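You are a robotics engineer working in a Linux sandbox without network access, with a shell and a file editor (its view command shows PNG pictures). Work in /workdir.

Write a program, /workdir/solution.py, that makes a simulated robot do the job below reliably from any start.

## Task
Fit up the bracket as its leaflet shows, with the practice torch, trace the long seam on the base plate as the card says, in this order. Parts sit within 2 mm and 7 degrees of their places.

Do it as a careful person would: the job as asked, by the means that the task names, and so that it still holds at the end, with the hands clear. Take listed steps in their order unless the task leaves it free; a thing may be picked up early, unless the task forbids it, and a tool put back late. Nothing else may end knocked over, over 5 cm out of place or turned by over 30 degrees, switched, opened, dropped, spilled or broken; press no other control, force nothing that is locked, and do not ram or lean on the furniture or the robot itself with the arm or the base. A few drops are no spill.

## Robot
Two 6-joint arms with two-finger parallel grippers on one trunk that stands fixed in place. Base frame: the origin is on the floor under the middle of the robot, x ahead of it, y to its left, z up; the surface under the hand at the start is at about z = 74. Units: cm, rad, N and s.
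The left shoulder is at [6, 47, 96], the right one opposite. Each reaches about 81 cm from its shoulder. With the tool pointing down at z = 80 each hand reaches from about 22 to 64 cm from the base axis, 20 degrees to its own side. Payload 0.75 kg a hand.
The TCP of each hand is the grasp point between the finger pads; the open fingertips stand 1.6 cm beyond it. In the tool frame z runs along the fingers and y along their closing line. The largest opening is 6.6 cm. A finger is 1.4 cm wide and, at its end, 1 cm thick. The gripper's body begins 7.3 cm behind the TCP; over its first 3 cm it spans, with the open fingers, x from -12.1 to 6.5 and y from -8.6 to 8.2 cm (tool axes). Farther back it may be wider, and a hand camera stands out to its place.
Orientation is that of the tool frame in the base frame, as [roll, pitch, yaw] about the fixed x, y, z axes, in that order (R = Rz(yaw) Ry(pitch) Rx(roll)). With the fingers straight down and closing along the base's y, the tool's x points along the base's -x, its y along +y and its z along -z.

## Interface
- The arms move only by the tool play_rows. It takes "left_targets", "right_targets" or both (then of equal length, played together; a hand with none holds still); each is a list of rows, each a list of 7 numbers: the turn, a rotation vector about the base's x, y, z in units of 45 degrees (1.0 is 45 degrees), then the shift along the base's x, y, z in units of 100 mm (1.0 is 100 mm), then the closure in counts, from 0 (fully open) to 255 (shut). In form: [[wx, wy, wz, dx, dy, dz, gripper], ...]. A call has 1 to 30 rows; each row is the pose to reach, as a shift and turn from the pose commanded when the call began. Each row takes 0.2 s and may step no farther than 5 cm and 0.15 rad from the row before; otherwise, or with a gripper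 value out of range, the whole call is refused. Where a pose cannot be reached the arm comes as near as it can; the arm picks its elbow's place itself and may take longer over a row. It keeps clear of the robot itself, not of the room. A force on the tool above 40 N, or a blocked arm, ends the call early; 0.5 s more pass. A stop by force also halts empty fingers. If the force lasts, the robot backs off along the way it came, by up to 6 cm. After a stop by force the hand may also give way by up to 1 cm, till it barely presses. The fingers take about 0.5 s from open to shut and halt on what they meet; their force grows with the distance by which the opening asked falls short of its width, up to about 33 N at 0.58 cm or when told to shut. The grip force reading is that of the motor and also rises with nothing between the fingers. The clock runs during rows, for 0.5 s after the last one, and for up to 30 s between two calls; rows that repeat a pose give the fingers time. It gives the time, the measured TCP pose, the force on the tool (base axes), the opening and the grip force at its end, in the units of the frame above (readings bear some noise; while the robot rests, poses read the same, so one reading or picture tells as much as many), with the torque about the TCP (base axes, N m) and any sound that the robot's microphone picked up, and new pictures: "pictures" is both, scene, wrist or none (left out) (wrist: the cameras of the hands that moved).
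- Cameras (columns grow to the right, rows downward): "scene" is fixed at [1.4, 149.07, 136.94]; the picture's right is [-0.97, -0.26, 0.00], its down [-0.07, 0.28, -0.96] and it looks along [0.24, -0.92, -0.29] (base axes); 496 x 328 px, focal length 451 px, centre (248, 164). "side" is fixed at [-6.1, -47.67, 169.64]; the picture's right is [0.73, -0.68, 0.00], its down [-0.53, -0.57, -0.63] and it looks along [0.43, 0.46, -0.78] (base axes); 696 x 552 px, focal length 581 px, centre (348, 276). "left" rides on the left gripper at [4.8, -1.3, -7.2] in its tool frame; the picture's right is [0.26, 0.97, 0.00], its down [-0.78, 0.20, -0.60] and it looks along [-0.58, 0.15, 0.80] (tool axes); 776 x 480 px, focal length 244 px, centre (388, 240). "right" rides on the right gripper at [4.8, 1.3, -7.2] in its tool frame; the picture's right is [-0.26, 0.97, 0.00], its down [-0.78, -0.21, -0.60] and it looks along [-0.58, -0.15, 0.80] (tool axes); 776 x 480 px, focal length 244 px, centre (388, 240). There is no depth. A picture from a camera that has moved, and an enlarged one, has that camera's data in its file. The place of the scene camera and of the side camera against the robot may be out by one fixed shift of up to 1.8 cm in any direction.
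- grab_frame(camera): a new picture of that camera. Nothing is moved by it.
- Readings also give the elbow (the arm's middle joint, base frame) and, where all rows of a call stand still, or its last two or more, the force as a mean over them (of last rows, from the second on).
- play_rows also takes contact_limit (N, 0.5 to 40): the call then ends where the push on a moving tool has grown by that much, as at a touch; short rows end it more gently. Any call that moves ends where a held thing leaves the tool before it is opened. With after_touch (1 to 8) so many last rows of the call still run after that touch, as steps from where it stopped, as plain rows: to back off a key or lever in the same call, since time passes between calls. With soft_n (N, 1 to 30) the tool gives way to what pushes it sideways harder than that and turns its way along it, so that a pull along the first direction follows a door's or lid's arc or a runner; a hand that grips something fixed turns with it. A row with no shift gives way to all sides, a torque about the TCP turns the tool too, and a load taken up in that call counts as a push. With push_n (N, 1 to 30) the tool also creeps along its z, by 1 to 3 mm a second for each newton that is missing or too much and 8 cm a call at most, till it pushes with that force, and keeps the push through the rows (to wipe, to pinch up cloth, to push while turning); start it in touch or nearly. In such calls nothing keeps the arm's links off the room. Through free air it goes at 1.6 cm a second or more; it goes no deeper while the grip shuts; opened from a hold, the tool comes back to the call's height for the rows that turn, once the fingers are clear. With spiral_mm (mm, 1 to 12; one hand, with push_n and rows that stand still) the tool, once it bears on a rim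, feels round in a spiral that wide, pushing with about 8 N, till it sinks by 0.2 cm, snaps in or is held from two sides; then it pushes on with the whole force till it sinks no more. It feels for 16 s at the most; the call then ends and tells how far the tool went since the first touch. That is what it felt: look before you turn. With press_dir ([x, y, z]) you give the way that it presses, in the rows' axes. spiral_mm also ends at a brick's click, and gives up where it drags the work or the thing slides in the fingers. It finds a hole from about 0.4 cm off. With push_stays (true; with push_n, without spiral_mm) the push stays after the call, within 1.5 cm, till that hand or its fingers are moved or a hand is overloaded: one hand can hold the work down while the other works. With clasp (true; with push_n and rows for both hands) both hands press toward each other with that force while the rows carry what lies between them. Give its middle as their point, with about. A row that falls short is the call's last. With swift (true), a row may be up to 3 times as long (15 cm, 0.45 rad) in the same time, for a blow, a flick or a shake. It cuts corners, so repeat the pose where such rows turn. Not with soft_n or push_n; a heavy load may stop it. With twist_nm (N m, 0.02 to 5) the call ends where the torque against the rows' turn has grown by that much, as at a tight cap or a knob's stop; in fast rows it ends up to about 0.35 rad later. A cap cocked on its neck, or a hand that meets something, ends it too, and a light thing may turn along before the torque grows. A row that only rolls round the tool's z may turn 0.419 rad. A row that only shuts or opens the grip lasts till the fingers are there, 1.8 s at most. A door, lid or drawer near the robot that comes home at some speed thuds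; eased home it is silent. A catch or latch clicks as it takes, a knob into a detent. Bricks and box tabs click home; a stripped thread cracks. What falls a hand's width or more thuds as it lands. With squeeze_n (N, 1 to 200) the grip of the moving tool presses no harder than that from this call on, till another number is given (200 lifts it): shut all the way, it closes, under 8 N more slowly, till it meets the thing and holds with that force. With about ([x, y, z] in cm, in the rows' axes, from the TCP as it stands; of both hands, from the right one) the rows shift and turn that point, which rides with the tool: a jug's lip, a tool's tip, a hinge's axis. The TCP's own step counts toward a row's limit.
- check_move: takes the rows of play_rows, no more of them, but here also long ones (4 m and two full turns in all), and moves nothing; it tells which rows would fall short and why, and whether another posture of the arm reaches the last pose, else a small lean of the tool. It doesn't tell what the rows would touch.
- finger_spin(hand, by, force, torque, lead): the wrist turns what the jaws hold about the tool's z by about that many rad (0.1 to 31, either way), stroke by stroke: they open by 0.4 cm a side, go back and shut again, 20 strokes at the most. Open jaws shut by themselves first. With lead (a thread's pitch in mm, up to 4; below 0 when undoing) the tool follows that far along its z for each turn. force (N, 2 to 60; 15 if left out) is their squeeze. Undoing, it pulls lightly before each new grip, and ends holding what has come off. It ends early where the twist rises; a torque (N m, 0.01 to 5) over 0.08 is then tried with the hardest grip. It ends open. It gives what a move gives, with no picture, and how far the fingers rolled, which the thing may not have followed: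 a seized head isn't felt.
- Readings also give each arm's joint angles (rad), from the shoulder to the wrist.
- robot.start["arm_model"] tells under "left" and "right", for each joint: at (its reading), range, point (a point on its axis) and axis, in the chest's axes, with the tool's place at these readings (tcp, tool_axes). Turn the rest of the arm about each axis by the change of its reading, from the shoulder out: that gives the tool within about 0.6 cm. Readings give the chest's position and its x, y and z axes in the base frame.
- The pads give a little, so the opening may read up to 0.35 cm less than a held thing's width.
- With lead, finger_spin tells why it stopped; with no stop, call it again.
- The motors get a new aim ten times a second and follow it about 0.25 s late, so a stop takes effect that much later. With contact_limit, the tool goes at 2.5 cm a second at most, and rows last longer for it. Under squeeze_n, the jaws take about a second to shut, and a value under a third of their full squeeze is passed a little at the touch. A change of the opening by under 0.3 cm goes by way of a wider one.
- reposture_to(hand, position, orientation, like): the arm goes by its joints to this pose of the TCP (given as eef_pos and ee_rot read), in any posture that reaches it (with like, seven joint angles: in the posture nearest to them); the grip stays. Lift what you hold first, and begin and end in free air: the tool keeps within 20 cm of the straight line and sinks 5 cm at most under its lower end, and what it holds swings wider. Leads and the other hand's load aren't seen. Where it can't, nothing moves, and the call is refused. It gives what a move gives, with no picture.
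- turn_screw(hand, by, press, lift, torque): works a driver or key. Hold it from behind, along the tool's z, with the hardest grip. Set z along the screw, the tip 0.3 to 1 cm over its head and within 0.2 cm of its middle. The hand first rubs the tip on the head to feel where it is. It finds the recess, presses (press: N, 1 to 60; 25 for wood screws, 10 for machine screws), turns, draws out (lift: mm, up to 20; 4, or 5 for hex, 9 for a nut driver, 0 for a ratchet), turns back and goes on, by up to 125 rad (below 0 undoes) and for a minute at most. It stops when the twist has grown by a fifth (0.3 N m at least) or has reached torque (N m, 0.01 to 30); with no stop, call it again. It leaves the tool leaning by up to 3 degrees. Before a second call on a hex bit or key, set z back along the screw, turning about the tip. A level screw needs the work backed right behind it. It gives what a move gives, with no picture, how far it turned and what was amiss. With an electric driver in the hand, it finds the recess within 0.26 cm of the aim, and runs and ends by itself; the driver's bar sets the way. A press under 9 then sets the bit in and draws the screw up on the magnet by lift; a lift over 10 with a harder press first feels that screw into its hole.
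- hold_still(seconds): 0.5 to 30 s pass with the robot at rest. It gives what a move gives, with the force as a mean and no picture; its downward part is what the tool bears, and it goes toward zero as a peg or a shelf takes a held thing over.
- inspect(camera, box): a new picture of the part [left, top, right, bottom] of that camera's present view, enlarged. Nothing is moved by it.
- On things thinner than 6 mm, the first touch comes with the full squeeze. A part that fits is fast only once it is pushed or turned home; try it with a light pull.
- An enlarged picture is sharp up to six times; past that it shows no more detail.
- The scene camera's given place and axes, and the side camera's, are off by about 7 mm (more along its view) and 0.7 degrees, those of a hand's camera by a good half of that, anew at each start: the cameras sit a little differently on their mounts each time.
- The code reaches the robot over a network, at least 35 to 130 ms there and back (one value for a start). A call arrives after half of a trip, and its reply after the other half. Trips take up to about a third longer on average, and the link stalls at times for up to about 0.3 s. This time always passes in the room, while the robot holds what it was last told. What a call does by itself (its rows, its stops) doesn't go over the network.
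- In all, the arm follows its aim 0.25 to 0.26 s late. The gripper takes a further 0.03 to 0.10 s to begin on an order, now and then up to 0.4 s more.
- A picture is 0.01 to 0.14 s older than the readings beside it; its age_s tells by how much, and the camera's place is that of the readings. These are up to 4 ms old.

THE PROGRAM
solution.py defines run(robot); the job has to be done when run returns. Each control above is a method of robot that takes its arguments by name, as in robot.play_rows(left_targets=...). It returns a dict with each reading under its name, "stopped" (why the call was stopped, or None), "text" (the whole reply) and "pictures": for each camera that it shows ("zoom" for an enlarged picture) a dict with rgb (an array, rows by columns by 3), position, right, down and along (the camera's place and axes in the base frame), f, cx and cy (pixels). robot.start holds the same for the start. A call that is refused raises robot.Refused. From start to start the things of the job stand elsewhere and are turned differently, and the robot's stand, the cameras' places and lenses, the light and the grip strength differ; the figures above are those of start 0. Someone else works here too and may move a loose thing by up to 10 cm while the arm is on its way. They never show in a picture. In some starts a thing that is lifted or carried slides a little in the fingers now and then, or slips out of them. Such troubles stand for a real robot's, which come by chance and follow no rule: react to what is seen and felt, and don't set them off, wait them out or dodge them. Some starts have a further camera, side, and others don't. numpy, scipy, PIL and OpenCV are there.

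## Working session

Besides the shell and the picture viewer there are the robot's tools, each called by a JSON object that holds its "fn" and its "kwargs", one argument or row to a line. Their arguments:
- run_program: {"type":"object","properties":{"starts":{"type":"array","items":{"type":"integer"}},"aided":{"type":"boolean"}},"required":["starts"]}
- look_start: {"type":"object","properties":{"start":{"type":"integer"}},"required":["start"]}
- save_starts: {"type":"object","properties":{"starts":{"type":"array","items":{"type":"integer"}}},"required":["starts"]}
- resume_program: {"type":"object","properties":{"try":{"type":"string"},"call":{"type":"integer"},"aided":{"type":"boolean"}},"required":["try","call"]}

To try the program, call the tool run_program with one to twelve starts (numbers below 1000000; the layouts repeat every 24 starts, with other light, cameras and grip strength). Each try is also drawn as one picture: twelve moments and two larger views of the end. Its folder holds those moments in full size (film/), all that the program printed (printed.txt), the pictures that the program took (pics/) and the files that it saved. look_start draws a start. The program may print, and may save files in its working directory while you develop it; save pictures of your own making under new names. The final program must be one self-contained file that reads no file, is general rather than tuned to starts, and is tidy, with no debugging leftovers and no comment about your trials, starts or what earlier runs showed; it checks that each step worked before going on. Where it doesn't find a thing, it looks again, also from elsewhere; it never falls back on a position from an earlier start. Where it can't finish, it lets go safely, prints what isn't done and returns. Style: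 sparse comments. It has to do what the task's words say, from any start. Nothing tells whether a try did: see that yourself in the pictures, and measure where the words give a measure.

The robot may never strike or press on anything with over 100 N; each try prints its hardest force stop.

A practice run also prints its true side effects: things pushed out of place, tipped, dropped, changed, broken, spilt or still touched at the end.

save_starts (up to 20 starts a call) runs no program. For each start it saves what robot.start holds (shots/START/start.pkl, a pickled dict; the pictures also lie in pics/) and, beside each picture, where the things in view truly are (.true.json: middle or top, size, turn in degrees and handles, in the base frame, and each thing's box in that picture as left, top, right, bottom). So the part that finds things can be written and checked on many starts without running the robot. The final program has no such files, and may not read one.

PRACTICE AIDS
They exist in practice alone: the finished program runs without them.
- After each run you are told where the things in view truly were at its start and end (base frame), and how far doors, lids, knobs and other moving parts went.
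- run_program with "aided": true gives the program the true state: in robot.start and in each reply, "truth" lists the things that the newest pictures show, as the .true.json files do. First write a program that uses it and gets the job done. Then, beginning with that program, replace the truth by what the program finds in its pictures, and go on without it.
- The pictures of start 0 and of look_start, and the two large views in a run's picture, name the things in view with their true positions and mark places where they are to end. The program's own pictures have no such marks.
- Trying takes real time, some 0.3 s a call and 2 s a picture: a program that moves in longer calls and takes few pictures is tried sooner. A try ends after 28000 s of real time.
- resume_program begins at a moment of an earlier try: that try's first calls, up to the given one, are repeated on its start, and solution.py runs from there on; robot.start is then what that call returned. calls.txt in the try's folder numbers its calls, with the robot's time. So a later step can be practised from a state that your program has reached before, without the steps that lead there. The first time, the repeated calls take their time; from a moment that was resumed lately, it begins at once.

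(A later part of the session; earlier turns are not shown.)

```bash
cd /workdir && cp -r src /tmp/src_047 && python3 mk.py && cp solution.py /tmp/final_b.py && python3 /tmp/unused.py; awk 'length>130' solution.py | wc -l; wc -l src/*; cat src/n_survey.py
```

```text
2588 lines
long []
["        print('Stopped:', trouble)", "        print('Not done:', ', '.join(job.undone()))"]
0
   201 src/a_geom.py
   151 src/b_models.py
   124 src/c_arm.py
    88 src/d_belief.py
   282 src/e_vision.py
    53 src/f_body.py
   291 src/g_rig.py
   135 src/h_eyes.py
   105 src/j_grasps.py
   247 src/k_plan.py
   501 src/m_skills.py
   211 src/n_survey.py
   218 src/p_job.py
    39 src/x_base.py
   132 src/y_dev.py
  2778 total


# ---------------------------------------------------------------- finding the things

PARTS = ('torch', 'base', 'web', 'end', 'gusset', 'pin 0', 'pin 1')
GRAIN = {'jig': 1.8, 'board': 2.2, 'rest': 1.3, 'leaflet': 3, 'card': 3, 'torch': 1.6, 'base': 1.3, 'web': 1.2,
         'gusset': 0.7, 'end': 0.8, 'pin': 0.7}
# Where each hand's camera goes, and the point that it looks at.
LOOKOUTS = [{'left': ([17, 12, 119], [44, -2, 74]), 'right': ([17, -20, 119], [43, -14, 74])},
            {'left': ([20, 26, 116], [46, 22, 74]), 'right': ([24, -8, 116], [48, 8, 74])},
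            {'left': ([20, 4, 116], [60, -20, 78]), 'right': ([20, -36, 116], [52, -38, 78])},
            {'left': ([42, 34, 116], [52, 12, 74]), 'right': ([40, -44, 116], [48, -24, 74])},
            {'left': ([32, 10, 112], [58, 8, 74]), 'right': ([16, -24, 110], [34, -12, 74])}]


class Survey(Hands):
    def go_to_lookout(self, hand, eye, target):
        along = unit(np.subtract(target, eye))
        camera = pose(eye, tool_axes(along, np.cross(along, np.cross(EZ, along)))) @ spun(EX, rad(-27))
        if not self.held(hand) and self.arms[hand].width < MOST_OPEN - 0.5:
            self.shape_hand(hand, MOST_OPEN)
        self.reach(hand, camera @ self.where(hand, hand + ' camera'))

    def relief(self):
        """The height of the table and of the known things on it, for each square cm."""
        heights = np.full((128, 256), TABLE)
        for name in self.things:
            if name not in SIGNS and self.belief.parent[name] not in HANDS:
                points = apply(self.where(name), SKINS[kind_of(name)])
                np.maximum.at(heights, tuple(points[:, :2].round().astype(int).T), points[:, 2])
        return heights

    def scatter(self, kind, low, high, step):
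        """Random ways for a thing to lie with its middle over a box, clear of what is known; half of them lie on top of that."""
        loose, rng, corners = kind not in FIXTURES, self.rng, SHAPES[kind].corners
        rests, turn = (RESTS[kind], np.pi) if loose else (np.eye(4)[None], 1.0)
        size = norm(np.ptp(corners, axis=0))
        count = int(np.clip(np.prod(np.subtract(high, low)[:2]) * len(rests) * turn * size / step ** 3, 20000, 300000))
        steep = rng.choice([0, min(0.4, 3 / size), 0.7 if kind in PLATES else 0], (3000, 1), p=[0.55, 0.3, 0.15])
        turns = spun(EZ, rng.uniform(-turn, turn, 3000) - np.pi / 2) @ pose(R=rot(rng.normal(size=(3000, 3)) * steep * loose))
        turns = turns @ rests[rng.integers(len(rests), size=3000)]
        turns[:, 2, 3] -= apply(turns, corners)[..., 2].min(1)
        places = shifted(turns[rng.integers(3000, size=count)], rng.uniform(low, high, (count, 3)))
        if loose:
            points = apply(places[::2], SKINS[kind][::len(SKINS[kind]) // 12])
            places[::2, 2, 3] += (self.relief()[tuple(points[..., :2].round().astype(int).T)].T - points[..., 2]).max(1)
        middles = apply(places, corners.mean(0))
        twins = [norm(middles - self.outline(name).mean(0), axis=1) > 1.7 for name in self.things if kind_of(name) == kind]
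        return places[np.all([distances(middles, self.scenery(), 0, 0) > -0.5] + twins, 0)]

    def start_at(self, name, T, camera):
        """Believe a thing to be about where that camera seems to see it."""
        kind, eye, belief = kind_of(name), camera + ' camera', self.belief
        seen = inv(self.where(eye)) @ T
        belief.put(name, eye, seen, 0.08, GRAIN[kind] / 2.5)
        belief.loosen(name, 0, [0, 0, 2], pose(R=seen[:3, :3].T @ turn_onto(EZ, unit(seen[:3, 3]))))
        belief.attach(name, None)
        level = (adjoint(pose(-T[:3, 3])) @ belief.frame(name)[1])[[0, 1, 5]]
        belief.measure(level, np.zeros(3), np.array([1e-3, 1e-3, 0.02] if kind in FIXTURES else [0.3, 0.3, 1]))

    def rests(self, name):
        """Whether a thing would lie still there, without cutting into anything."""
        if name in FIXTURES:
            return True
        points = apply(self.where(name), np.vstack([CENTRE_OF_MASS[kind_of(name)], SKINS[kind_of(name)]]))
        gaps = distances(points, self.scenery(), 1)
        props = (points[gaps < 0.75] - points[0]) @ ring([0, 0, 0], EZ, 1, 12).T
        borne = props.max(0, initial=-9).min() > -0.9 and distances(points, self.scenery(SIGNS), 1).min() < 0.6
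        return borne and gaps.min() > -0.45

    def shows_face(self, name, camera):
        """Whether a camera sees more than the edge of a plate, which any line could mimic."""
        return name not in PLATES or abs(unit(self.where(camera + ' camera', name)[:3, 3])[1]) > 0.2

    def adopt(self, name, options, pictures, parent=None, expected=False):
        """Keep the pose that the pictures bear out best: two of them, or one for a fixture or where the thing is expected.
        Gives the best share that any picture had."""
        before, best, most = self.belief.saved(), (-np.inf, None), None
        for T in options if pictures else []:
            if parent:
                self.belief.put(name, parent, T, 0.02, 0.1)
            else:
                self.start_at(name, T, pictures[0].camera)
            if parent and name in PLATES:
                shares = self.check_lean(name, pictures)
            else:
                shares = [self.observe(picture, [name]).get(name, 0) for picture in pictures]
            faced = any(share >= 0.55 and self.shows_face(name, picture.camera) for share, picture in zip(shares, pictures))
            shares = sorted(filter(None, shares), reverse=True)
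            note('trial', name, self.where(name)[:3, 3], self.where(name)[2, :3], np.array(shares), self.rests(name), faced)
            most = max(shares[:1] + [most or 0]) if shares else most
            borne = shares[:1] >= [0.62] and (expected or shares[1:2] >= [0.5] or name in FIXTURES and shares[0] >= 0.7)
            support = sum(share - 0.55 for share in shares)
            if borne and (parent or faced and self.rests(name)) and support > best[0]:
                best = support, self.belief.saved()
            self.belief.restore(before)
        if best[1]:
            self.belief.restore(best[1])
            self.things.append(name)
            self.ground(name)
        return most

    def find(self, name, overviews, cameras):
        """Search the overviews for a thing, then close-ups of the likeliest spots."""
        kind, lift = kind_of(name), 0 if name in FIXTURES else 1.2
        step, low, high = GRAIN[kind], [22, -66], [92 if name in SIGNS else 72, 52]
        if name in self.last_seen:
            low, high = (np.clip(self.last_seen[name][:2] + way, low, high) for way in (-17, 17))
        places = self.scatter(kind, [*low, TABLE], [*high, TABLE + lift], step)
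        places, merits = search([self.clues(picture) for picture in overviews], kind, places, step, self.rng)
        note('search', name, [(T[:2, 3].round().tolist(), round(float(m), 2)) for T, m in zip(places, merits)][:5])
        middle = [SHAPES[kind].corners.mean(0)]
        for T in places[distinct(places, merits - max(0.16, 0.6 * merits[0]), middle, 3, 3)]:
            pictures = self.close_ups(cameras, apply(T, SHAPES[kind].corners), 3)
            options = T @ pose(1.2 * step * np.array([0 * EX, EX, -EX, EY, -EY]))
            if lift and pictures:
                spot = np.r_[apply(T, CENTRE_OF_MASS[kind])[:2], TABLE + 1.4]
                near = self.scatter(kind, spot - [1.5, 1.5, 1.4], spot + [1.5, 1.5, 1.4], step / 2)
                options, fine = search([self.clues(picture) for picture in pictures], kind, near, step / 2, self.rng)
                note('fine', fine[:6])
                options = options[fine >= 0.8 * fine[0]][:4]
            share = self.adopt(name, options, pictures)
            if name in self.things:
                return
            if (share or 0) >= 0.62:
                self.hints.setdefault(name, apply(T, middle)[0])

    def height_in(self, name, seat):
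        """How high a part stands over its seat; infinite where it is not in it."""
        if self.belief.parent[name] in HANDS:
            return np.inf
        T = inv(seat.pose) @ self.where(name, seat.parent)
        turn = np.arccos(min(T[2, 2], 1)) if kind_of(name) == 'pin' else norm(rotvec(T[:3, :3]))
        if norm(T[:2, 3]) > 0.3 or turn > 0.3 or abs(T[2, 3]) > 1.6:
            return np.inf
        return max(apply(T, x * EX)[2] for x in shape_of(name).corners[:, 0])

    def homes(self, name):
        """Where a part was put, or else belongs or may have slipped into: each a parent and poses on it."""
        if name in self.placed:
            return [(self.placed[name].parent, self.placed[name].pose[None])]
        homes = [('board', ON_BOARD[name] @ HALF_TURNS[:{'base': 4, 'web': 1}.get(name, 2)])] if name in ON_BOARD else []
        twins = [thing for thing in self.things if kind_of(thing) == kind_of(name)]
        for seat in seats_of(name) if name in self.taken and name != 'torch' else []:
            if all(self.height_in(twin, seat) > 2 for twin in twins):
                homes.append((seat.parent, shifted(seat.pose, np.arange(0, seat.depth / 2, 0.4)[:, None] * EZ)))
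        return homes

    def missing_at_home(self, name, cameras):
        """Look for a part at its homes. Tells whether to search for it elsewhere."""
        expected, share = name in self.placed or name in ON_BOARD and name not in self.taken, None
        for parent, options in self.homes(name):
            if parent in self.things and name not in self.things:
                pictures = self.close_ups(cameras, apply(self.where(parent) @ options[0], shape_of(name).corners), 3)
                share = self.adopt(name, options, pictures, parent, expected)
        return name not in self.things and (share is not None or not expected)

    def look_round(self, doubted, insist):
        """From where the hands are: check the doubted things and search for the missing ones."""
        overviews = [self.picture(camera) for camera in self.lenses if camera != 'scene']
        for picture in overviews[1::-1]:
            if 'jig' not in self.things:
                self.find('jig', [picture], sorted(self.lenses, key=lambda camera: camera != picture.camera))
        sure = [name for name in self.things if name in FIXTURES]
        overviews = [picture for picture in overviews if max(self.take_in(picture, sure, 0.56).values(), default=0) >= 0.56]
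        cameras = [picture.camera for picture in overviews]
        shares = {}
        for name in set(doubted) - set(FIXTURES):
            self.belief.loosen(name, 0.01, 0.06)
        for name in sorted(doubted, key=lambda name: -len(shape_of(name).marks) * shape_of(name).pitch):
            if shares.get(name, 0) < 0.72:
                pictures = self.close_ups(cameras, self.outline(name), 4)
                for picture in pictures:
                    found = {thing: share for thing, share in self.take_in(picture).items() if thing == name or share >= 0.72}
                    shares.update({thing: max(share, shares.get(thing, 0)) for thing, share in found.items()})
                if name in shares and name in PLATES and self.belief.parent[name]:
                    shares[name] = max(self.check_lean(name, pictures), default=0)
            if name in shares:
                doubted.remove(name)
                if shares[name] < 0.55:
                    self.forget(name)
                else:
                    self.ground(name)
        wanted = [name for name in FIXTURES + PARTS if name not in self.things and cameras]
        for name in [name for name in wanted if name in FIXTURES]:
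            self.find(name, overviews, cameras)
        for name in [name for name in wanted if name in PARTS and (self.missing_at_home(name, cameras) or insist)]:
            if name not in self.things:
                self.find(name, overviews, cameras)

    def survey(self):
        """Look over the table, from one place after another, till each thing is found or seen to be still there."""
        doubted = [name for name in self.things if name != 'jig' and self.belief.parent[name] not in HANDS]
        lookouts = itertools.cycle(LOOKOUTS)
        for attempt in range(10):
            if attempt == 6:
                self.last_seen.clear()
            hints = [name for name in self.hints if name in PARTS and name not in self.things]
            if hints and attempt % 2 and (attempt > 4 or set(SIGNS) <= set(self.things)):
                points = self.hints.pop(hints[0]) + grid((-4, 0, 4), (-4, 0, 4), (1,))
                for hand in HANDS:
                    self.watch(hand, points, floor=TABLE + 8, stay=False)
            else:
                for hand, (eye, target) in next(lookouts).items():
                    self.go_to_lookout(hand, eye, target)
            self.look_round(doubted, attempt > 3)
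            missing = [name for name in FIXTURES + PARTS if name not in self.things]
            note('missing', missing, doubted)
            if not (missing + doubted if attempt < 4 else set(missing) & {'jig', *PARTS}):
                return
        raise Trouble('not found: ' + ', '.join(missing))
```

```bash
cd /workdir && cat src/h_eyes.py src/g_rig.py
```

```text
# ---------------------------------------------------------------- looking

class Eyes(Rig):
    def __init__(self, robot):
        super().__init__(robot)
        pictures = robot.start['pictures']
        self.lenses = {camera: Picture(camera, pictures[camera]) for camera in HANDS + ('side', 'scene') if camera in pictures}
        for camera, lens in self.lenses.items():
            if camera in HANDS:
                self.belief.put(camera + ' camera', camera, inv(self.arms[camera].pose) @ lens.given, 0.005, 0.35)
            else:
                self.belief.put(camera + ' camera', None, lens.given, 0.009, 0.9)

    def box_round(self, camera, point, span, eye=None):
        """The part of a camera's view that shows about that many cm round a point, or None."""
        lens = self.lenses[camera]
        local = apply(inv(self.where(camera + ' camera') if eye is None else eye), point)
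        if not lens.shows(local, 8):
            return None
        half = lens.size / 2 * np.clip(span * lens.f / local[2] / lens.size[1], 1 / 6, 1)
        middle = np.clip(lens.pixels(local), half, lens.size - half)
        return [int(v) for v in np.r_[middle - half, middle + half]]

    def picture(self, camera, box=None):
        if box is None or box[2] - box[0] > 0.9 * self.lenses[camera].size[0]:
            return Picture(camera, self.robot.grab_frame(camera=camera)['pictures'][camera])
        return Picture(camera, self.robot.inspect(camera=camera, box=box)['pictures']['zoom'])

    def screens(self, camera, step=None):
        """All that may hide something from a camera: name, and shape, pose and margin."""
        def seen(name):
            return self.belief.relative(name, camera + ' camera', step)[0]
        found = [(name, (shape_of(name), seen(name), -0.015)) for name in self.things]
        for hand, arm in self.arms.items():
            margin = 0.12 if hand == camera else 0.25
            found += [(f'{hand} finger {k}', (FINGERS[k][1], seen(f'{hand} finger {k}'), margin)) for k in (-1, 1)]
            if hand != camera:
                found += [(hand, (PALM[hand], seen(hand), 0.2))]
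                found += [(hand, (LIMB, seen(None) @ T, 0)) for T in limbs(hand, arm.q)]
        return found

    def observe(self, picture, names, least=0.5):
        """Fit the named things to a picture, leaving out those that it does not bear out. Gives their shares."""
        shapes = {name: FINGERS[int(name.split()[-1])][0] if 'finger' in name else shape_of(name) for name in names}
        found = {}
        while shapes:
            shares, update = fit(self.belief, picture, shapes, lambda step: self.screens(picture.camera, step), self.rng)
            found.update({name: share for name, (share, _) in shares.items()})
            if not shares:
                break
            worst = min(shares, key=shares.get)
            if found[worst] >= least:
                self.belief.accept(*update)
                break
            del shapes[worst]
        return found

    def hunt(self, name, starts, pictures, bar, enough=0.8):
        """Fit the pictures from each of these starts for a thing. Keeps and gives the best fit, if it passes the bar."""
        before = self.belief.saved()
        best = bar, None, before
        for start in starts:
            self.belief.local[name] = start
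            found = [self.observe(picture, [name]).get(name, 0) for picture in pictures]
            if sum(found) > best[0]:
                best = sum(found), found, self.belief.saved()
            self.belief.restore(before)
            if best[0] > enough * len(pictures):
                break
        self.belief.restore(best[2])
        return best[1]

    def close_ups(self, cameras, points, border):
        span = np.ptp(points, axis=0).max() + 2 * border
        boxes = {camera: self.box_round(camera, points.mean(0), span) for camera in cameras if camera in self.lenses}
        return [self.picture(camera, box) for camera, box in boxes.items() if box]

    def bearings(self, found):
        """How well a picture bears out the room: NaN where it shows too little of it to tell."""
        shares = [share for name, share in found.items() if self.belief.parent[name] not in HANDS and kind_of(name) != 'pin']
        return np.mean(shares) if len(shares) > 1 or 'jig' in found else np.nan

    def doubt(self, camera):
        """Take a camera's place to be far less well known than it seemed."""
        if camera in HANDS:
            G = np.zeros((len(self.belief.P), ERROR_SPREADS.size))
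            G[self.belief.span[camera + ' errors']] = np.eye(ERROR_SPREADS.size)
            G[self.belief.span[camera]] = error_slopes(camera, self.arms[camera].q)
            self.belief.P += 0.6 * G @ G.T
        else:
            self.belief.loosen(camera + ' camera', 0.007, 0.7)

    def take_in(self, picture, names=None, least=0.5):
        """Fit what is known to a picture. Where the camera has lost its bearings, take them anew."""
        names, before = names or self.things, self.belief.saved()
        found = self.observe(picture, names, least)
        if self.bearings(found) < 0.58:
            after = self.belief.saved()
            self.belief.restore(before)
            self.doubt(picture.camera)
            again = self.observe(picture, names, least)
            note('bearings', picture.camera, self.bearings(found), self.bearings(again))
            if self.bearings(again) > 0.7:
                found = again
            else:
                self.belief.restore(after)
        if max(found.values(), default=0) > 0.7:
            self.shown.update(found)
        return found

    def clues(self, picture, skip=None):
        """What a picture shows besides the robot and the things that are known."""
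        eye = self.where(picture.camera + ' camera')
        columns, rows = (np.arange(2, size, 5) for size in picture.size)
        rays = picture.rays(grid(rows, columns)[:, ::-1])
        points = rays * ((eye[2, 3] - TABLE - 4.5) / np.maximum(-rays @ eye[2, :3], 0.05))[:, None]
        free, unexplained = np.ones(len(points), bool), np.ones(picture.size[::-1], 'u1')
        for name, (shape, T, margin) in self.screens(picture.camera):
            if name != skip:
                free[free] = ~hidden(points[free], shape, T, margin)
            if name != skip and name in self.things:
                for u, v in picture.pixels(apply(T, edges_in_view(picture, shape, T, [], 1500)[:, :3])):
                    cv2.circle(unexplained, (round(u), round(v)), 2, 0, -1)
        free = cv2.resize(free.reshape(len(rows), -1).astype('f4'), picture.size.tolist())
        return Clues(picture, eye, free, unexplained)

    def look(self, camera):
        return self.take_in(self.picture(camera))

    def calibrate(self, hand):
        """Find how the hand's camera sits, by the fingers' edges."""
        for picture in [self.picture(hand)] + self.close_ups([hand], apply(self.where(hand), [-EZ]), 3):
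            self.observe(picture, [f'{hand} finger {k}' for k in (-1, 1)])


# ---------------------------------------------------------------- moving the arms

class Arm:
    """One arm's readings, and the lead that its commands need over its sticking joints."""

    def __init__(self, hand, reply):
        self.hand, self.closure, self.bias, self.sure = hand, 0, np.zeros(6), False
        self.read(reply)
        self.aim = self.q

    def read(self, reply):
        self.pose = pose(reply[self.hand + '_eef_pos'], Rotation.from_euler('xyz', reply[self.hand + '_ee_rot']).as_matrix())
        self.q, self.angles = joints_for(self.hand, self.pose), reply[self.hand + '_joint angles']
        if np.isnan(self.q).any():
            self.q = np.delete(self.angles, 2) * ([-1, 1, 1, -1, 1, -1] if self.hand == 'left' else 1)
        self.width = reply[self.hand + '_width']
        self.force = np.array(reply[self.hand + '_contact_force'])

    def aims_for(self, path, rest, weight):
        """Joint commands, a row each, for a path. At rest they lie amid the friction, where the joints do not creep."""
        path = np.vstack([[self.q] * 3, path] + [path[-1]] * 3 * rest)
        recent = (path[3:] - path[:-3]) / 3 + path[3:] - path[2:-1]
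        aims = [self.aim]
        for aim in path[3:] + joint_lag(self.hand, path[3:], np.tanh(recent / 0.0005), weight) + self.bias:
            shift, turn = gap(*tool_at(self.hand, [aim, aims[-1]]))
            aims.extend(np.linspace(aims[-1], aim, int(max(shift / 4.5, turn / 0.12)) + 2)[1:])
        return np.array(aims[1:])

    def stopped_on(self, aims, why):
        """Work out where a stop left the command."""
        if "row's line" in why:
            row = int(why.split(' row ')[1].split()[0])
            self.aim = np.vstack([self.aim, aims])[row - 1:row + 1].mean(0)
        else:
            self.aim, self.sure = self.q, False


def error_slopes(hand, q):
    return tool_error(hand, q, np.eye(ERROR_SPREADS.size)).T


class Rig:
    def __init__(self, robot):
        self.robot, self.belief, self.rng = robot, Belief(), np.random.default_rng(0)
        self.arms = {hand: Arm(hand, robot.start) for hand in HANDS}
        self.things, self.last_seen, self.hints, self.heard = [], {}, {}, []
        self.shown, self.queried = {}, set()
        self.where = self.belief.where
        for hand, arm in self.arms.items():
            self.belief.unknowns(hand + ' errors', ERROR_SPREADS.size)
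            self.belief.put(hand, None, arm.pose, *WOBBLE)
            self.belief.rewrite(hand, self.error_map(hand, 1, error_slopes(hand, arm.q)))
            for q in USUAL_POSTURES * ([-1, 1, 1, -1, 1, -1] if hand == 'left' else 1):
                self.belief.measure(self.error_map(hand, 0, error_slopes(hand, q))[3:], np.zeros(3), 0.8)
        self.take_readings(robot.start)

    def error_map(self, hand, keep, F):
        J = np.zeros((6, len(self.belief.P)))
        J[:, self.belief.span[hand]], J[:, self.belief.span[hand + ' errors']] = keep * np.eye(6), F
        return J

    def take_readings(self, reply):
        self.heard += [line for line in reply['text'].splitlines() if line.startswith('heard')]
        for hand, arm in self.arms.items():
            before, wobble = arm.q, self.wobble(hand)
            arm.read(reply)
            keep = self.likeness(before, arm.q) if (before != arm.q).any() else np.ones(6)
            F, F_before = error_slopes(hand, arm.q), error_slopes(hand, before)
            self.belief.fix(hand, None, arm.pose @ nudge(F @ self.belief.values[hand + ' errors'] + keep * wobble))
            self.belief.rewrite(hand, self.error_map(hand, keep, F - keep[:, None] * F_before))
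            self.belief.loosen(hand, *np.sqrt(1 - keep[2:4] ** 2) * WOBBLE)
            for k in (-1, 1):
                self.belief.fix(f'{hand} finger {k}', hand, pose(EY * k * arm.width / 2))

    @staticmethod
    def likeness(a, b):
        return np.exp(-norm(a - b, axis=-1)[..., None] / 0.8) * np.repeat([0.88, 0.99], 3)

    def wobble(self, hand):
        """What is known of the tool's error here, beyond what its parameters tell."""
        arm = self.arms[hand]
        return twist_of(inv(arm.pose) @ self.where(hand)) - tool_error(hand, arm.q, self.belief.values[hand + ' errors'])

    def error_at(self, hand, q):
        wobble = self.likeness(q, self.arms[hand].q) * self.wobble(hand)
        return nudge(tool_error(hand, q, self.belief.values[hand + ' errors']) + wobble)

    def true_pose(self, hand, q):
        return tool_at(hand, q) @ self.error_at(hand, q)

    def joints(self, hand, T, rounds=2):
        """The readings at which the tool truly is at these poses."""
        shape, T = T.shape[:-2], T.reshape(-1, 4, 4)
        q = joints_for(hand, T @ inv(self.error_at(hand, self.arms[hand].q)))
        for _ in range(rounds):
            ok = leeway(q) > -0.3
            q[ok] = joints_for(hand, T[ok] @ inv(self.error_at(hand, q[ok])))
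        return q.reshape(shape + (6,))

    def held(self, hand):
        return next((name for name in self.things if self.belief.parent[name] == hand), None)

    def forget(self, name):
        """Count a thing as missing, and remember where it was last."""
        self.things.remove(name)
        self.queried.discard(name)
        self.shown.pop(name, None)
        middle = apply(self.where(name), shape_of(name).corners.mean(0))
        self.last_seen[name] = self.hints[name] = np.r_[middle[:2], TABLE + 2]
        for thing in [name] + [child for child in self.things if self.belief.parent[child] == name]:
            self.belief.attach(thing, None)

    def lose(self, name):
        self.forget(name)
        raise Lost(f'the {name} is not where it was')

    def check_hold(self, hand, why=''):
        name = self.held(hand)
        if name and (self.arms[hand].width < 0.12 or 'left the tool' in why):
            self.lose(name)

    def weight(self, hand):
        return WEIGHT[kind_of(self.held(hand))] if self.held(hand) else 0

    def inland(self, points):
        """How far points (..., N, 3) stay inside the free part of the bench, which lies round the jig."""
        places = points[..., :2] - self.where('jig')[:2, 3]
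        return np.minimum(places - BENCH[0], BENCH[1] - places).min((-1, -2))

    def scenery(self, skip=()):
        return [(STAND, np.eye(4))] + [(shape_of(name), self.where(name)) for name in self.things
                                      if name not in skip and self.belief.parent[name] not in HANDS]

    def arm_bulk(self, hand, skip=(), q=None):
        arm, load = self.arms[hand], self.held(hand)
        T, q = (self.where(hand), arm.q) if q is None else (self.true_pose(hand, q), q)
        bulk = hand_bulk(hand, T, arm.width) + [(LIMB, part) for part in limbs(hand, q)]
        return bulk + ([(shape_of(load), T @ self.where(load, hand))] if load and load not in skip else [])

    def obstacles(self, hand, skip=()):
        return self.scenery(skip) + self.arm_bulk(other(hand), skip)

    def skin(self, hand):
        load, skin = self.held(hand), hand_skin(hand, self.arms[hand].width)
        return np.vstack([skin, apply(self.where(load, hand), SKINS[kind_of(load)])]) if load else skin

    def room(self, hand, q, skin, obstacles, most=2.5, floor=TABLE):
        """The least clearance of hand and forearm in each of the postures (N, 6)."""
        if len(q) > 400:
            return np.concatenate([self.room(hand, part, skin, obstacles, most, floor) for part in np.array_split(q, 2)])
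        T, forearm = self.true_pose(hand, q), limbs(hand, q)[1]
        points = np.concatenate([apply(T, skin), apply(forearm, FOREARM_SKIN)], 1)
        own = apply(inv(forearm) @ T, skin[norm(skin[:, :2], axis=1) > 6])
        own = norm(own - np.clip(own[..., 2:], 0, 26) * EZ, axis=-1) - 3
        doubt = np.r_[ramp(-skin[:, 2], 2, 8) * 0.4, np.zeros(len(FOREARM_SKIN))]
        return np.minimum((distances(points, obstacles, most + 0.4, floor) - doubt).min(1), own.min(1, initial=most) * 3)

    def play(self, hand, path, rest=True, push=0, learn=False, **options):
        """Follow joint readings, one a row, bearing down with the push (N). Gives the last reply."""
        arm = self.arms[hand]
        if not arm.sure:
            self.restate(hand)
        aims = arm.aims_for(path, rest, self.weight(hand) - push)
        for part in np.array_split(aims, len(aims) // 25 + 1):
            start, poses = tool_at(hand, arm.aim), tool_at(hand, part)
            rows = np.c_[rotvec(poses[:, :3, :3] @ start[:3, :3].T) / (np.pi / 4), (poses[:, :3, 3] - start[:3, 3]) / 10,
                         np.full(len(poses), arm.closure)]
            reply = self.robot.play_rows(**{hand + '_targets': rows.tolist()}, **options)
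            self.take_readings(reply)
            if reply['stopped']:
                arm.stopped_on(part, reply['stopped'])
                self.check_hold(hand, reply['stopped'])
                return reply
            arm.aim = part[-1]
        if rest or learn:
            arm.bias = np.clip(arm.bias + 0.4 * (path[-1] - arm.q), -0.012, 0.012)
        return reply

    def restate(self, hand):
        """Rows count from the commanded pose, which no reading gives: command it outright, where the robot lets it."""
        arm = self.arms[hand]
        aim = arm.q + joint_lag(hand, arm.q, 0, self.weight(hand))
        T = tool_at(hand, aim)
        try:
            self.take_readings(self.robot.reposture_to(
                hand=hand, position=T[:3, 3].tolist(), like=list(arm.angles),
                orientation=Rotation.from_matrix(T[:3, :3]).as_euler('xyz').tolist()))
        except self.robot.Refused:
            return
        arm.aim, arm.bias, arm.sure = aim, np.zeros(6), True

    def line(self, hand, start, goal, step=1.0):
        shift, turn = gap(start, goal)
        return self.joints(hand, between(start, goal, int(max(shift, turn * 25) / step) + 1))

    def slide(self, hand, goal, step=1.0, point=FINGERTIPS, **options):
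        """Move the tool in a straight line."""
        path = self.line(hand, self.where(hand), goal, step)
        if leeway(path).min() < -0.1:
            raise Trouble(f'the {hand} hand cannot reach there')
        return self.play(hand, sparing(hand, self.arms[hand].q, path, self.weight(hand), point), **options)

    def settle(self, hand, goal, point=FINGERTIPS, tolerance=0.05, upright=0.4, turn=None, tries=6):
        """Creep till that point of the tool is where the goal puts it, its height counting by `upright`."""
        arm, weights, turn = self.arms[hand], np.array([2, 2, 2, 1, 1, upright]), turn or 0.015 + tolerance / 20
        for attempt in range(tries + 1):
            T = self.where(hand)
            miss = np.r_[rotvec(goal[:3, :3] @ T[:3, :3].T), apply(goal, point) - apply(T, point)]
            if attempt == tries or (norm((miss * weights)[3:]) < tolerance and norm(miss[:3]) < turn):
                return norm((miss * weights)[3:])
            J = jacobian(hand, arm.q, point)
            for used in ([3, 4, 5], [0, 3, 4, 5], [0, 2, 3, 4, 5], range(6)):
                step = np.zeros(6)
                step[used] = np.linalg.lstsq(J[:, used] * weights[:, None], miss * weights, rcond=1e-3)[0]
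                left = (miss - J @ step) * weights
                if norm(left[3:]) < 0.6 * tolerance and norm(left[:3]) < min(0.02, 1.4 * turn):
                    break
            path = np.linspace(arm.q, arm.q + step, int(norm(miss[3:]) / 0.6 + norm(miss[:3]) / 0.04) + 2)[1:]
            self.play(hand, sparing(hand, arm.q, path, self.weight(hand), point))

    def grip(self, hand, opening, **options):
        """Open or shut the fingers, a little at a time."""
        arm = self.arms[hand]
        start = min(arm.width + 0.4 * (opening > arm.width), MOST_OPEN)
        widths = np.linspace(start, min(opening, MOST_OPEN), int(abs(opening - start) / 0.8) + 3)[1:]
        rows = [[0, 0, 0, 0, 0, 0, round(255 * (1 - width / MOST_OPEN))] for width in np.r_[widths, widths[-1]]]
        arm.closure = rows[-1][-1]
        reply = self.robot.play_rows(**{hand + '_targets': rows}, **options)
        self.take_readings(reply)
        return self.arms[hand].width

    def steps(self, hand, a, b):
        shift, turn = gap(*tool_at(hand, [a, b]))
        return np.linspace(a, b, int(max(shift / 2.2, turn / 0.085, abs(a - b).max() / 0.085)) + 2)[1:]

    def route(self, hand, goal, berth=3.0):
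        """A path of joint readings that keeps clear of everything, slows near things and keeps a load over the bench, or None."""
        start, skin, obstacles = self.arms[hand].q, self.skin(hand), self.obstacles(hand)
        ends = self.true_pose(hand, np.array([start, goal]))
        end_room = self.room(hand, np.array([start, goal]), skin, obstacles, berth)

        def clear(path):
            tools = self.true_pose(hand, path)[:, None, :3, 3]
            need = np.minimum(berth, (end_room - 0.25 + 0.08 * berth * norm(tools - ends[:, :3, 3], axis=-1)).min(1))
            over_bench = not self.held(hand) or self.inland(tools) > min(self.inland(ends[:, :3, 3]) - 1.5, 10) - 5 * (3 - berth)
            return (self.room(hand, path, skin, obstacles, berth) >= need - 1e-3) & over_bench

        ups = [shifted(T, way * d) for T in ends for way in (EZ, -T[:3, 2], unit(SHOULDER[hand] + 25 * EZ - T[:3, 3]))
               for d in (4, 9, 16)]
        blends = start + (goal - start) * self.rng.uniform(0, 1, (90, 6))
        blends += self.rng.normal(size=blends.shape) * [0.3, 0.3, 0.3, 0.3, 0.3, 0.3] - [0, 0.2, 0, 0, 0, 0]
        if shoulder_load(hand, start, self.weight(hand)) > MOST_LIFT:
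            folds = self.rng.uniform([-0.1, 0, -0.8, -0.8, -0.4, -0.3], [0.1, 0, 0.1, 0.8, 1.8, 0.3], (150, 6))
            folds = start + folds * self.rng.uniform(0.1, 1, (150, 1)) ** 0.5
            blends = np.vstack([blends, folds, folds[:40] - [0, 0.3, -0.2, 0, 0, 0]])
        nodes = np.vstack([self.joints(hand, np.array(ups)), blends])
        nodes = nodes[leeway(nodes) > 0]
        nodes = np.vstack([start, goal, nodes[clear(nodes)]])
        lengths = norm((nodes[:, None] - nodes) * [2.5, 2.5, 2, 1, 1, 0.5], axis=-1) + 0.15
        loads = [shoulder_load(hand, nodes[:, None] * (1 - s) + nodes * s, self.weight(hand)) for s in (0, 0.5, 1)]
        lengths += 12 * (np.max(loads, 0) - MOST_LIFT).clip(0) * ramp(nodes[:, None, 1] - nodes[:, 1], 0, 0.03)
        checked = set()
        for _ in range(400):
            before = dijkstra(lengths.T, indices=1, return_predecessors=True)[1]
            if before[0] < 0:
                break
            order = [0]
            while order[-1] != 1:
                order.append(before[order[-1]])
            for a, b in zip(order, order[1:]):
                if (a, b) not in checked and not clear(self.steps(hand, nodes[a], nodes[b])).all():
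                    lengths[a, b] = lengths[b, a] = 0
                    break
                checked.add((a, b))
            else:
                path = np.vstack([start] + [self.steps(hand, nodes[a], nodes[b]) for a, b in zip(order, order[1:])])
                room = self.room(hand, path, skin, obstacles, 5)
                rows = np.r_[0, np.cumsum(5 / np.minimum(room[1:], room[:-1]).clip(1.5, 5))]
                at = np.linspace(0, rows[-1], int(rows[-1]) + 2)[1:]
                return np.stack([np.interp(at, rows, angles) for angles in path.T], 1)
        return self.route(hand, goal, 1.4) if berth > 1.4 else None

    def travel(self, hand, goal):
        path = self.route(hand, goal)
        if path is None:
            raise Trouble(f'no free way for the {hand} arm')
        stopped = self.play(hand, path)['stopped']
        if stopped:
            raise Trouble(f'the {hand} arm was stopped: {stopped}')
```

```bash
cd /workdir && head -30 solution.py; grep -n "#" solution.py | cut -c1-170; grep -n -i "start[0-9 ]\|trial\|earlier\|run [0-9]\|debug\|TODO" solution.py | grep -v "start =\|start +\|start -\|start in\|start @\|start \*" | cut -c1-170 | head -20
```

```text
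"""Fits up the bracket in its jig, then traces the long seam with the practice torch."""
import contextlib
import copy
import functools
import itertools
from collections import defaultdict, namedtuple

import cv2
import numpy as np
from scipy.linalg import block_diag
from scipy.sparse.csgraph import dijkstra
from scipy.spatial import ConvexHull, KDTree
from scipy.spatial.transform import Rotation

HANDS = ('left', 'right')
TABLE = 74.0
BENCH = np.array([[-27, -44], [16, 45]])
EX, EY, EZ = np.eye(3)
norm = np.linalg.norm
rad = np.radians


class Trouble(Exception):
    """A step did not work."""


class Lost(Trouble):
    """A thing is not where it was thought to be."""


31:# ---------------------------------------------------------------- geometry
204:# ---------------------------------------------------------------- the things, in their own frames (cm)
355:# ---------------------------------------------------------------- the arms
370:# Spreads of the joints' offsets, of their give under load, and of twists of the arm's stand and of the hand.
479:# ---------------------------------------------------------------- what is known, and how well
567:# ---------------------------------------------------------------- pictures
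849:# ---------------------------------------------------------------- the robot's bulk
902:# ---------------------------------------------------------------- moving the arms
1193:# ---------------------------------------------------------------- looking
1327:# ---------------------------------------------------------------- ways to hold and to lay down each thing
1351:# Where the pads can bear: closing axis, middle along it, width, outline in the other two axes, offsets, depths, cost.
1432:# ---------------------------------------------------------------- planning
1678:# ---------------------------------------------------------------- handling
1831:        # A hand sees a plate that it pinches only edge on, so there the other cameras have the first word.
2171:# ---------------------------------------------------------------- finding the things
2176:# Where each hand's camera goes, and the point that it looks at.
2378:# ---------------------------------------------------------------- the job
503:        """Start a frame afresh; its spreads are given along the parent's axes."""
626:        t = -start / np.where(abs(slope) < 1e-9, 1e-9, slope)
1387:        flush = [(apply(T, FINGER_BULK[1].corners)[:, 2].min() - 0.18) / -T[2, 2] for T in rests @ start if T[2, 2] < -0.4]
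2491:        """Press home a pin that stands in its hole, or else set the one that is easier to start with."""
```

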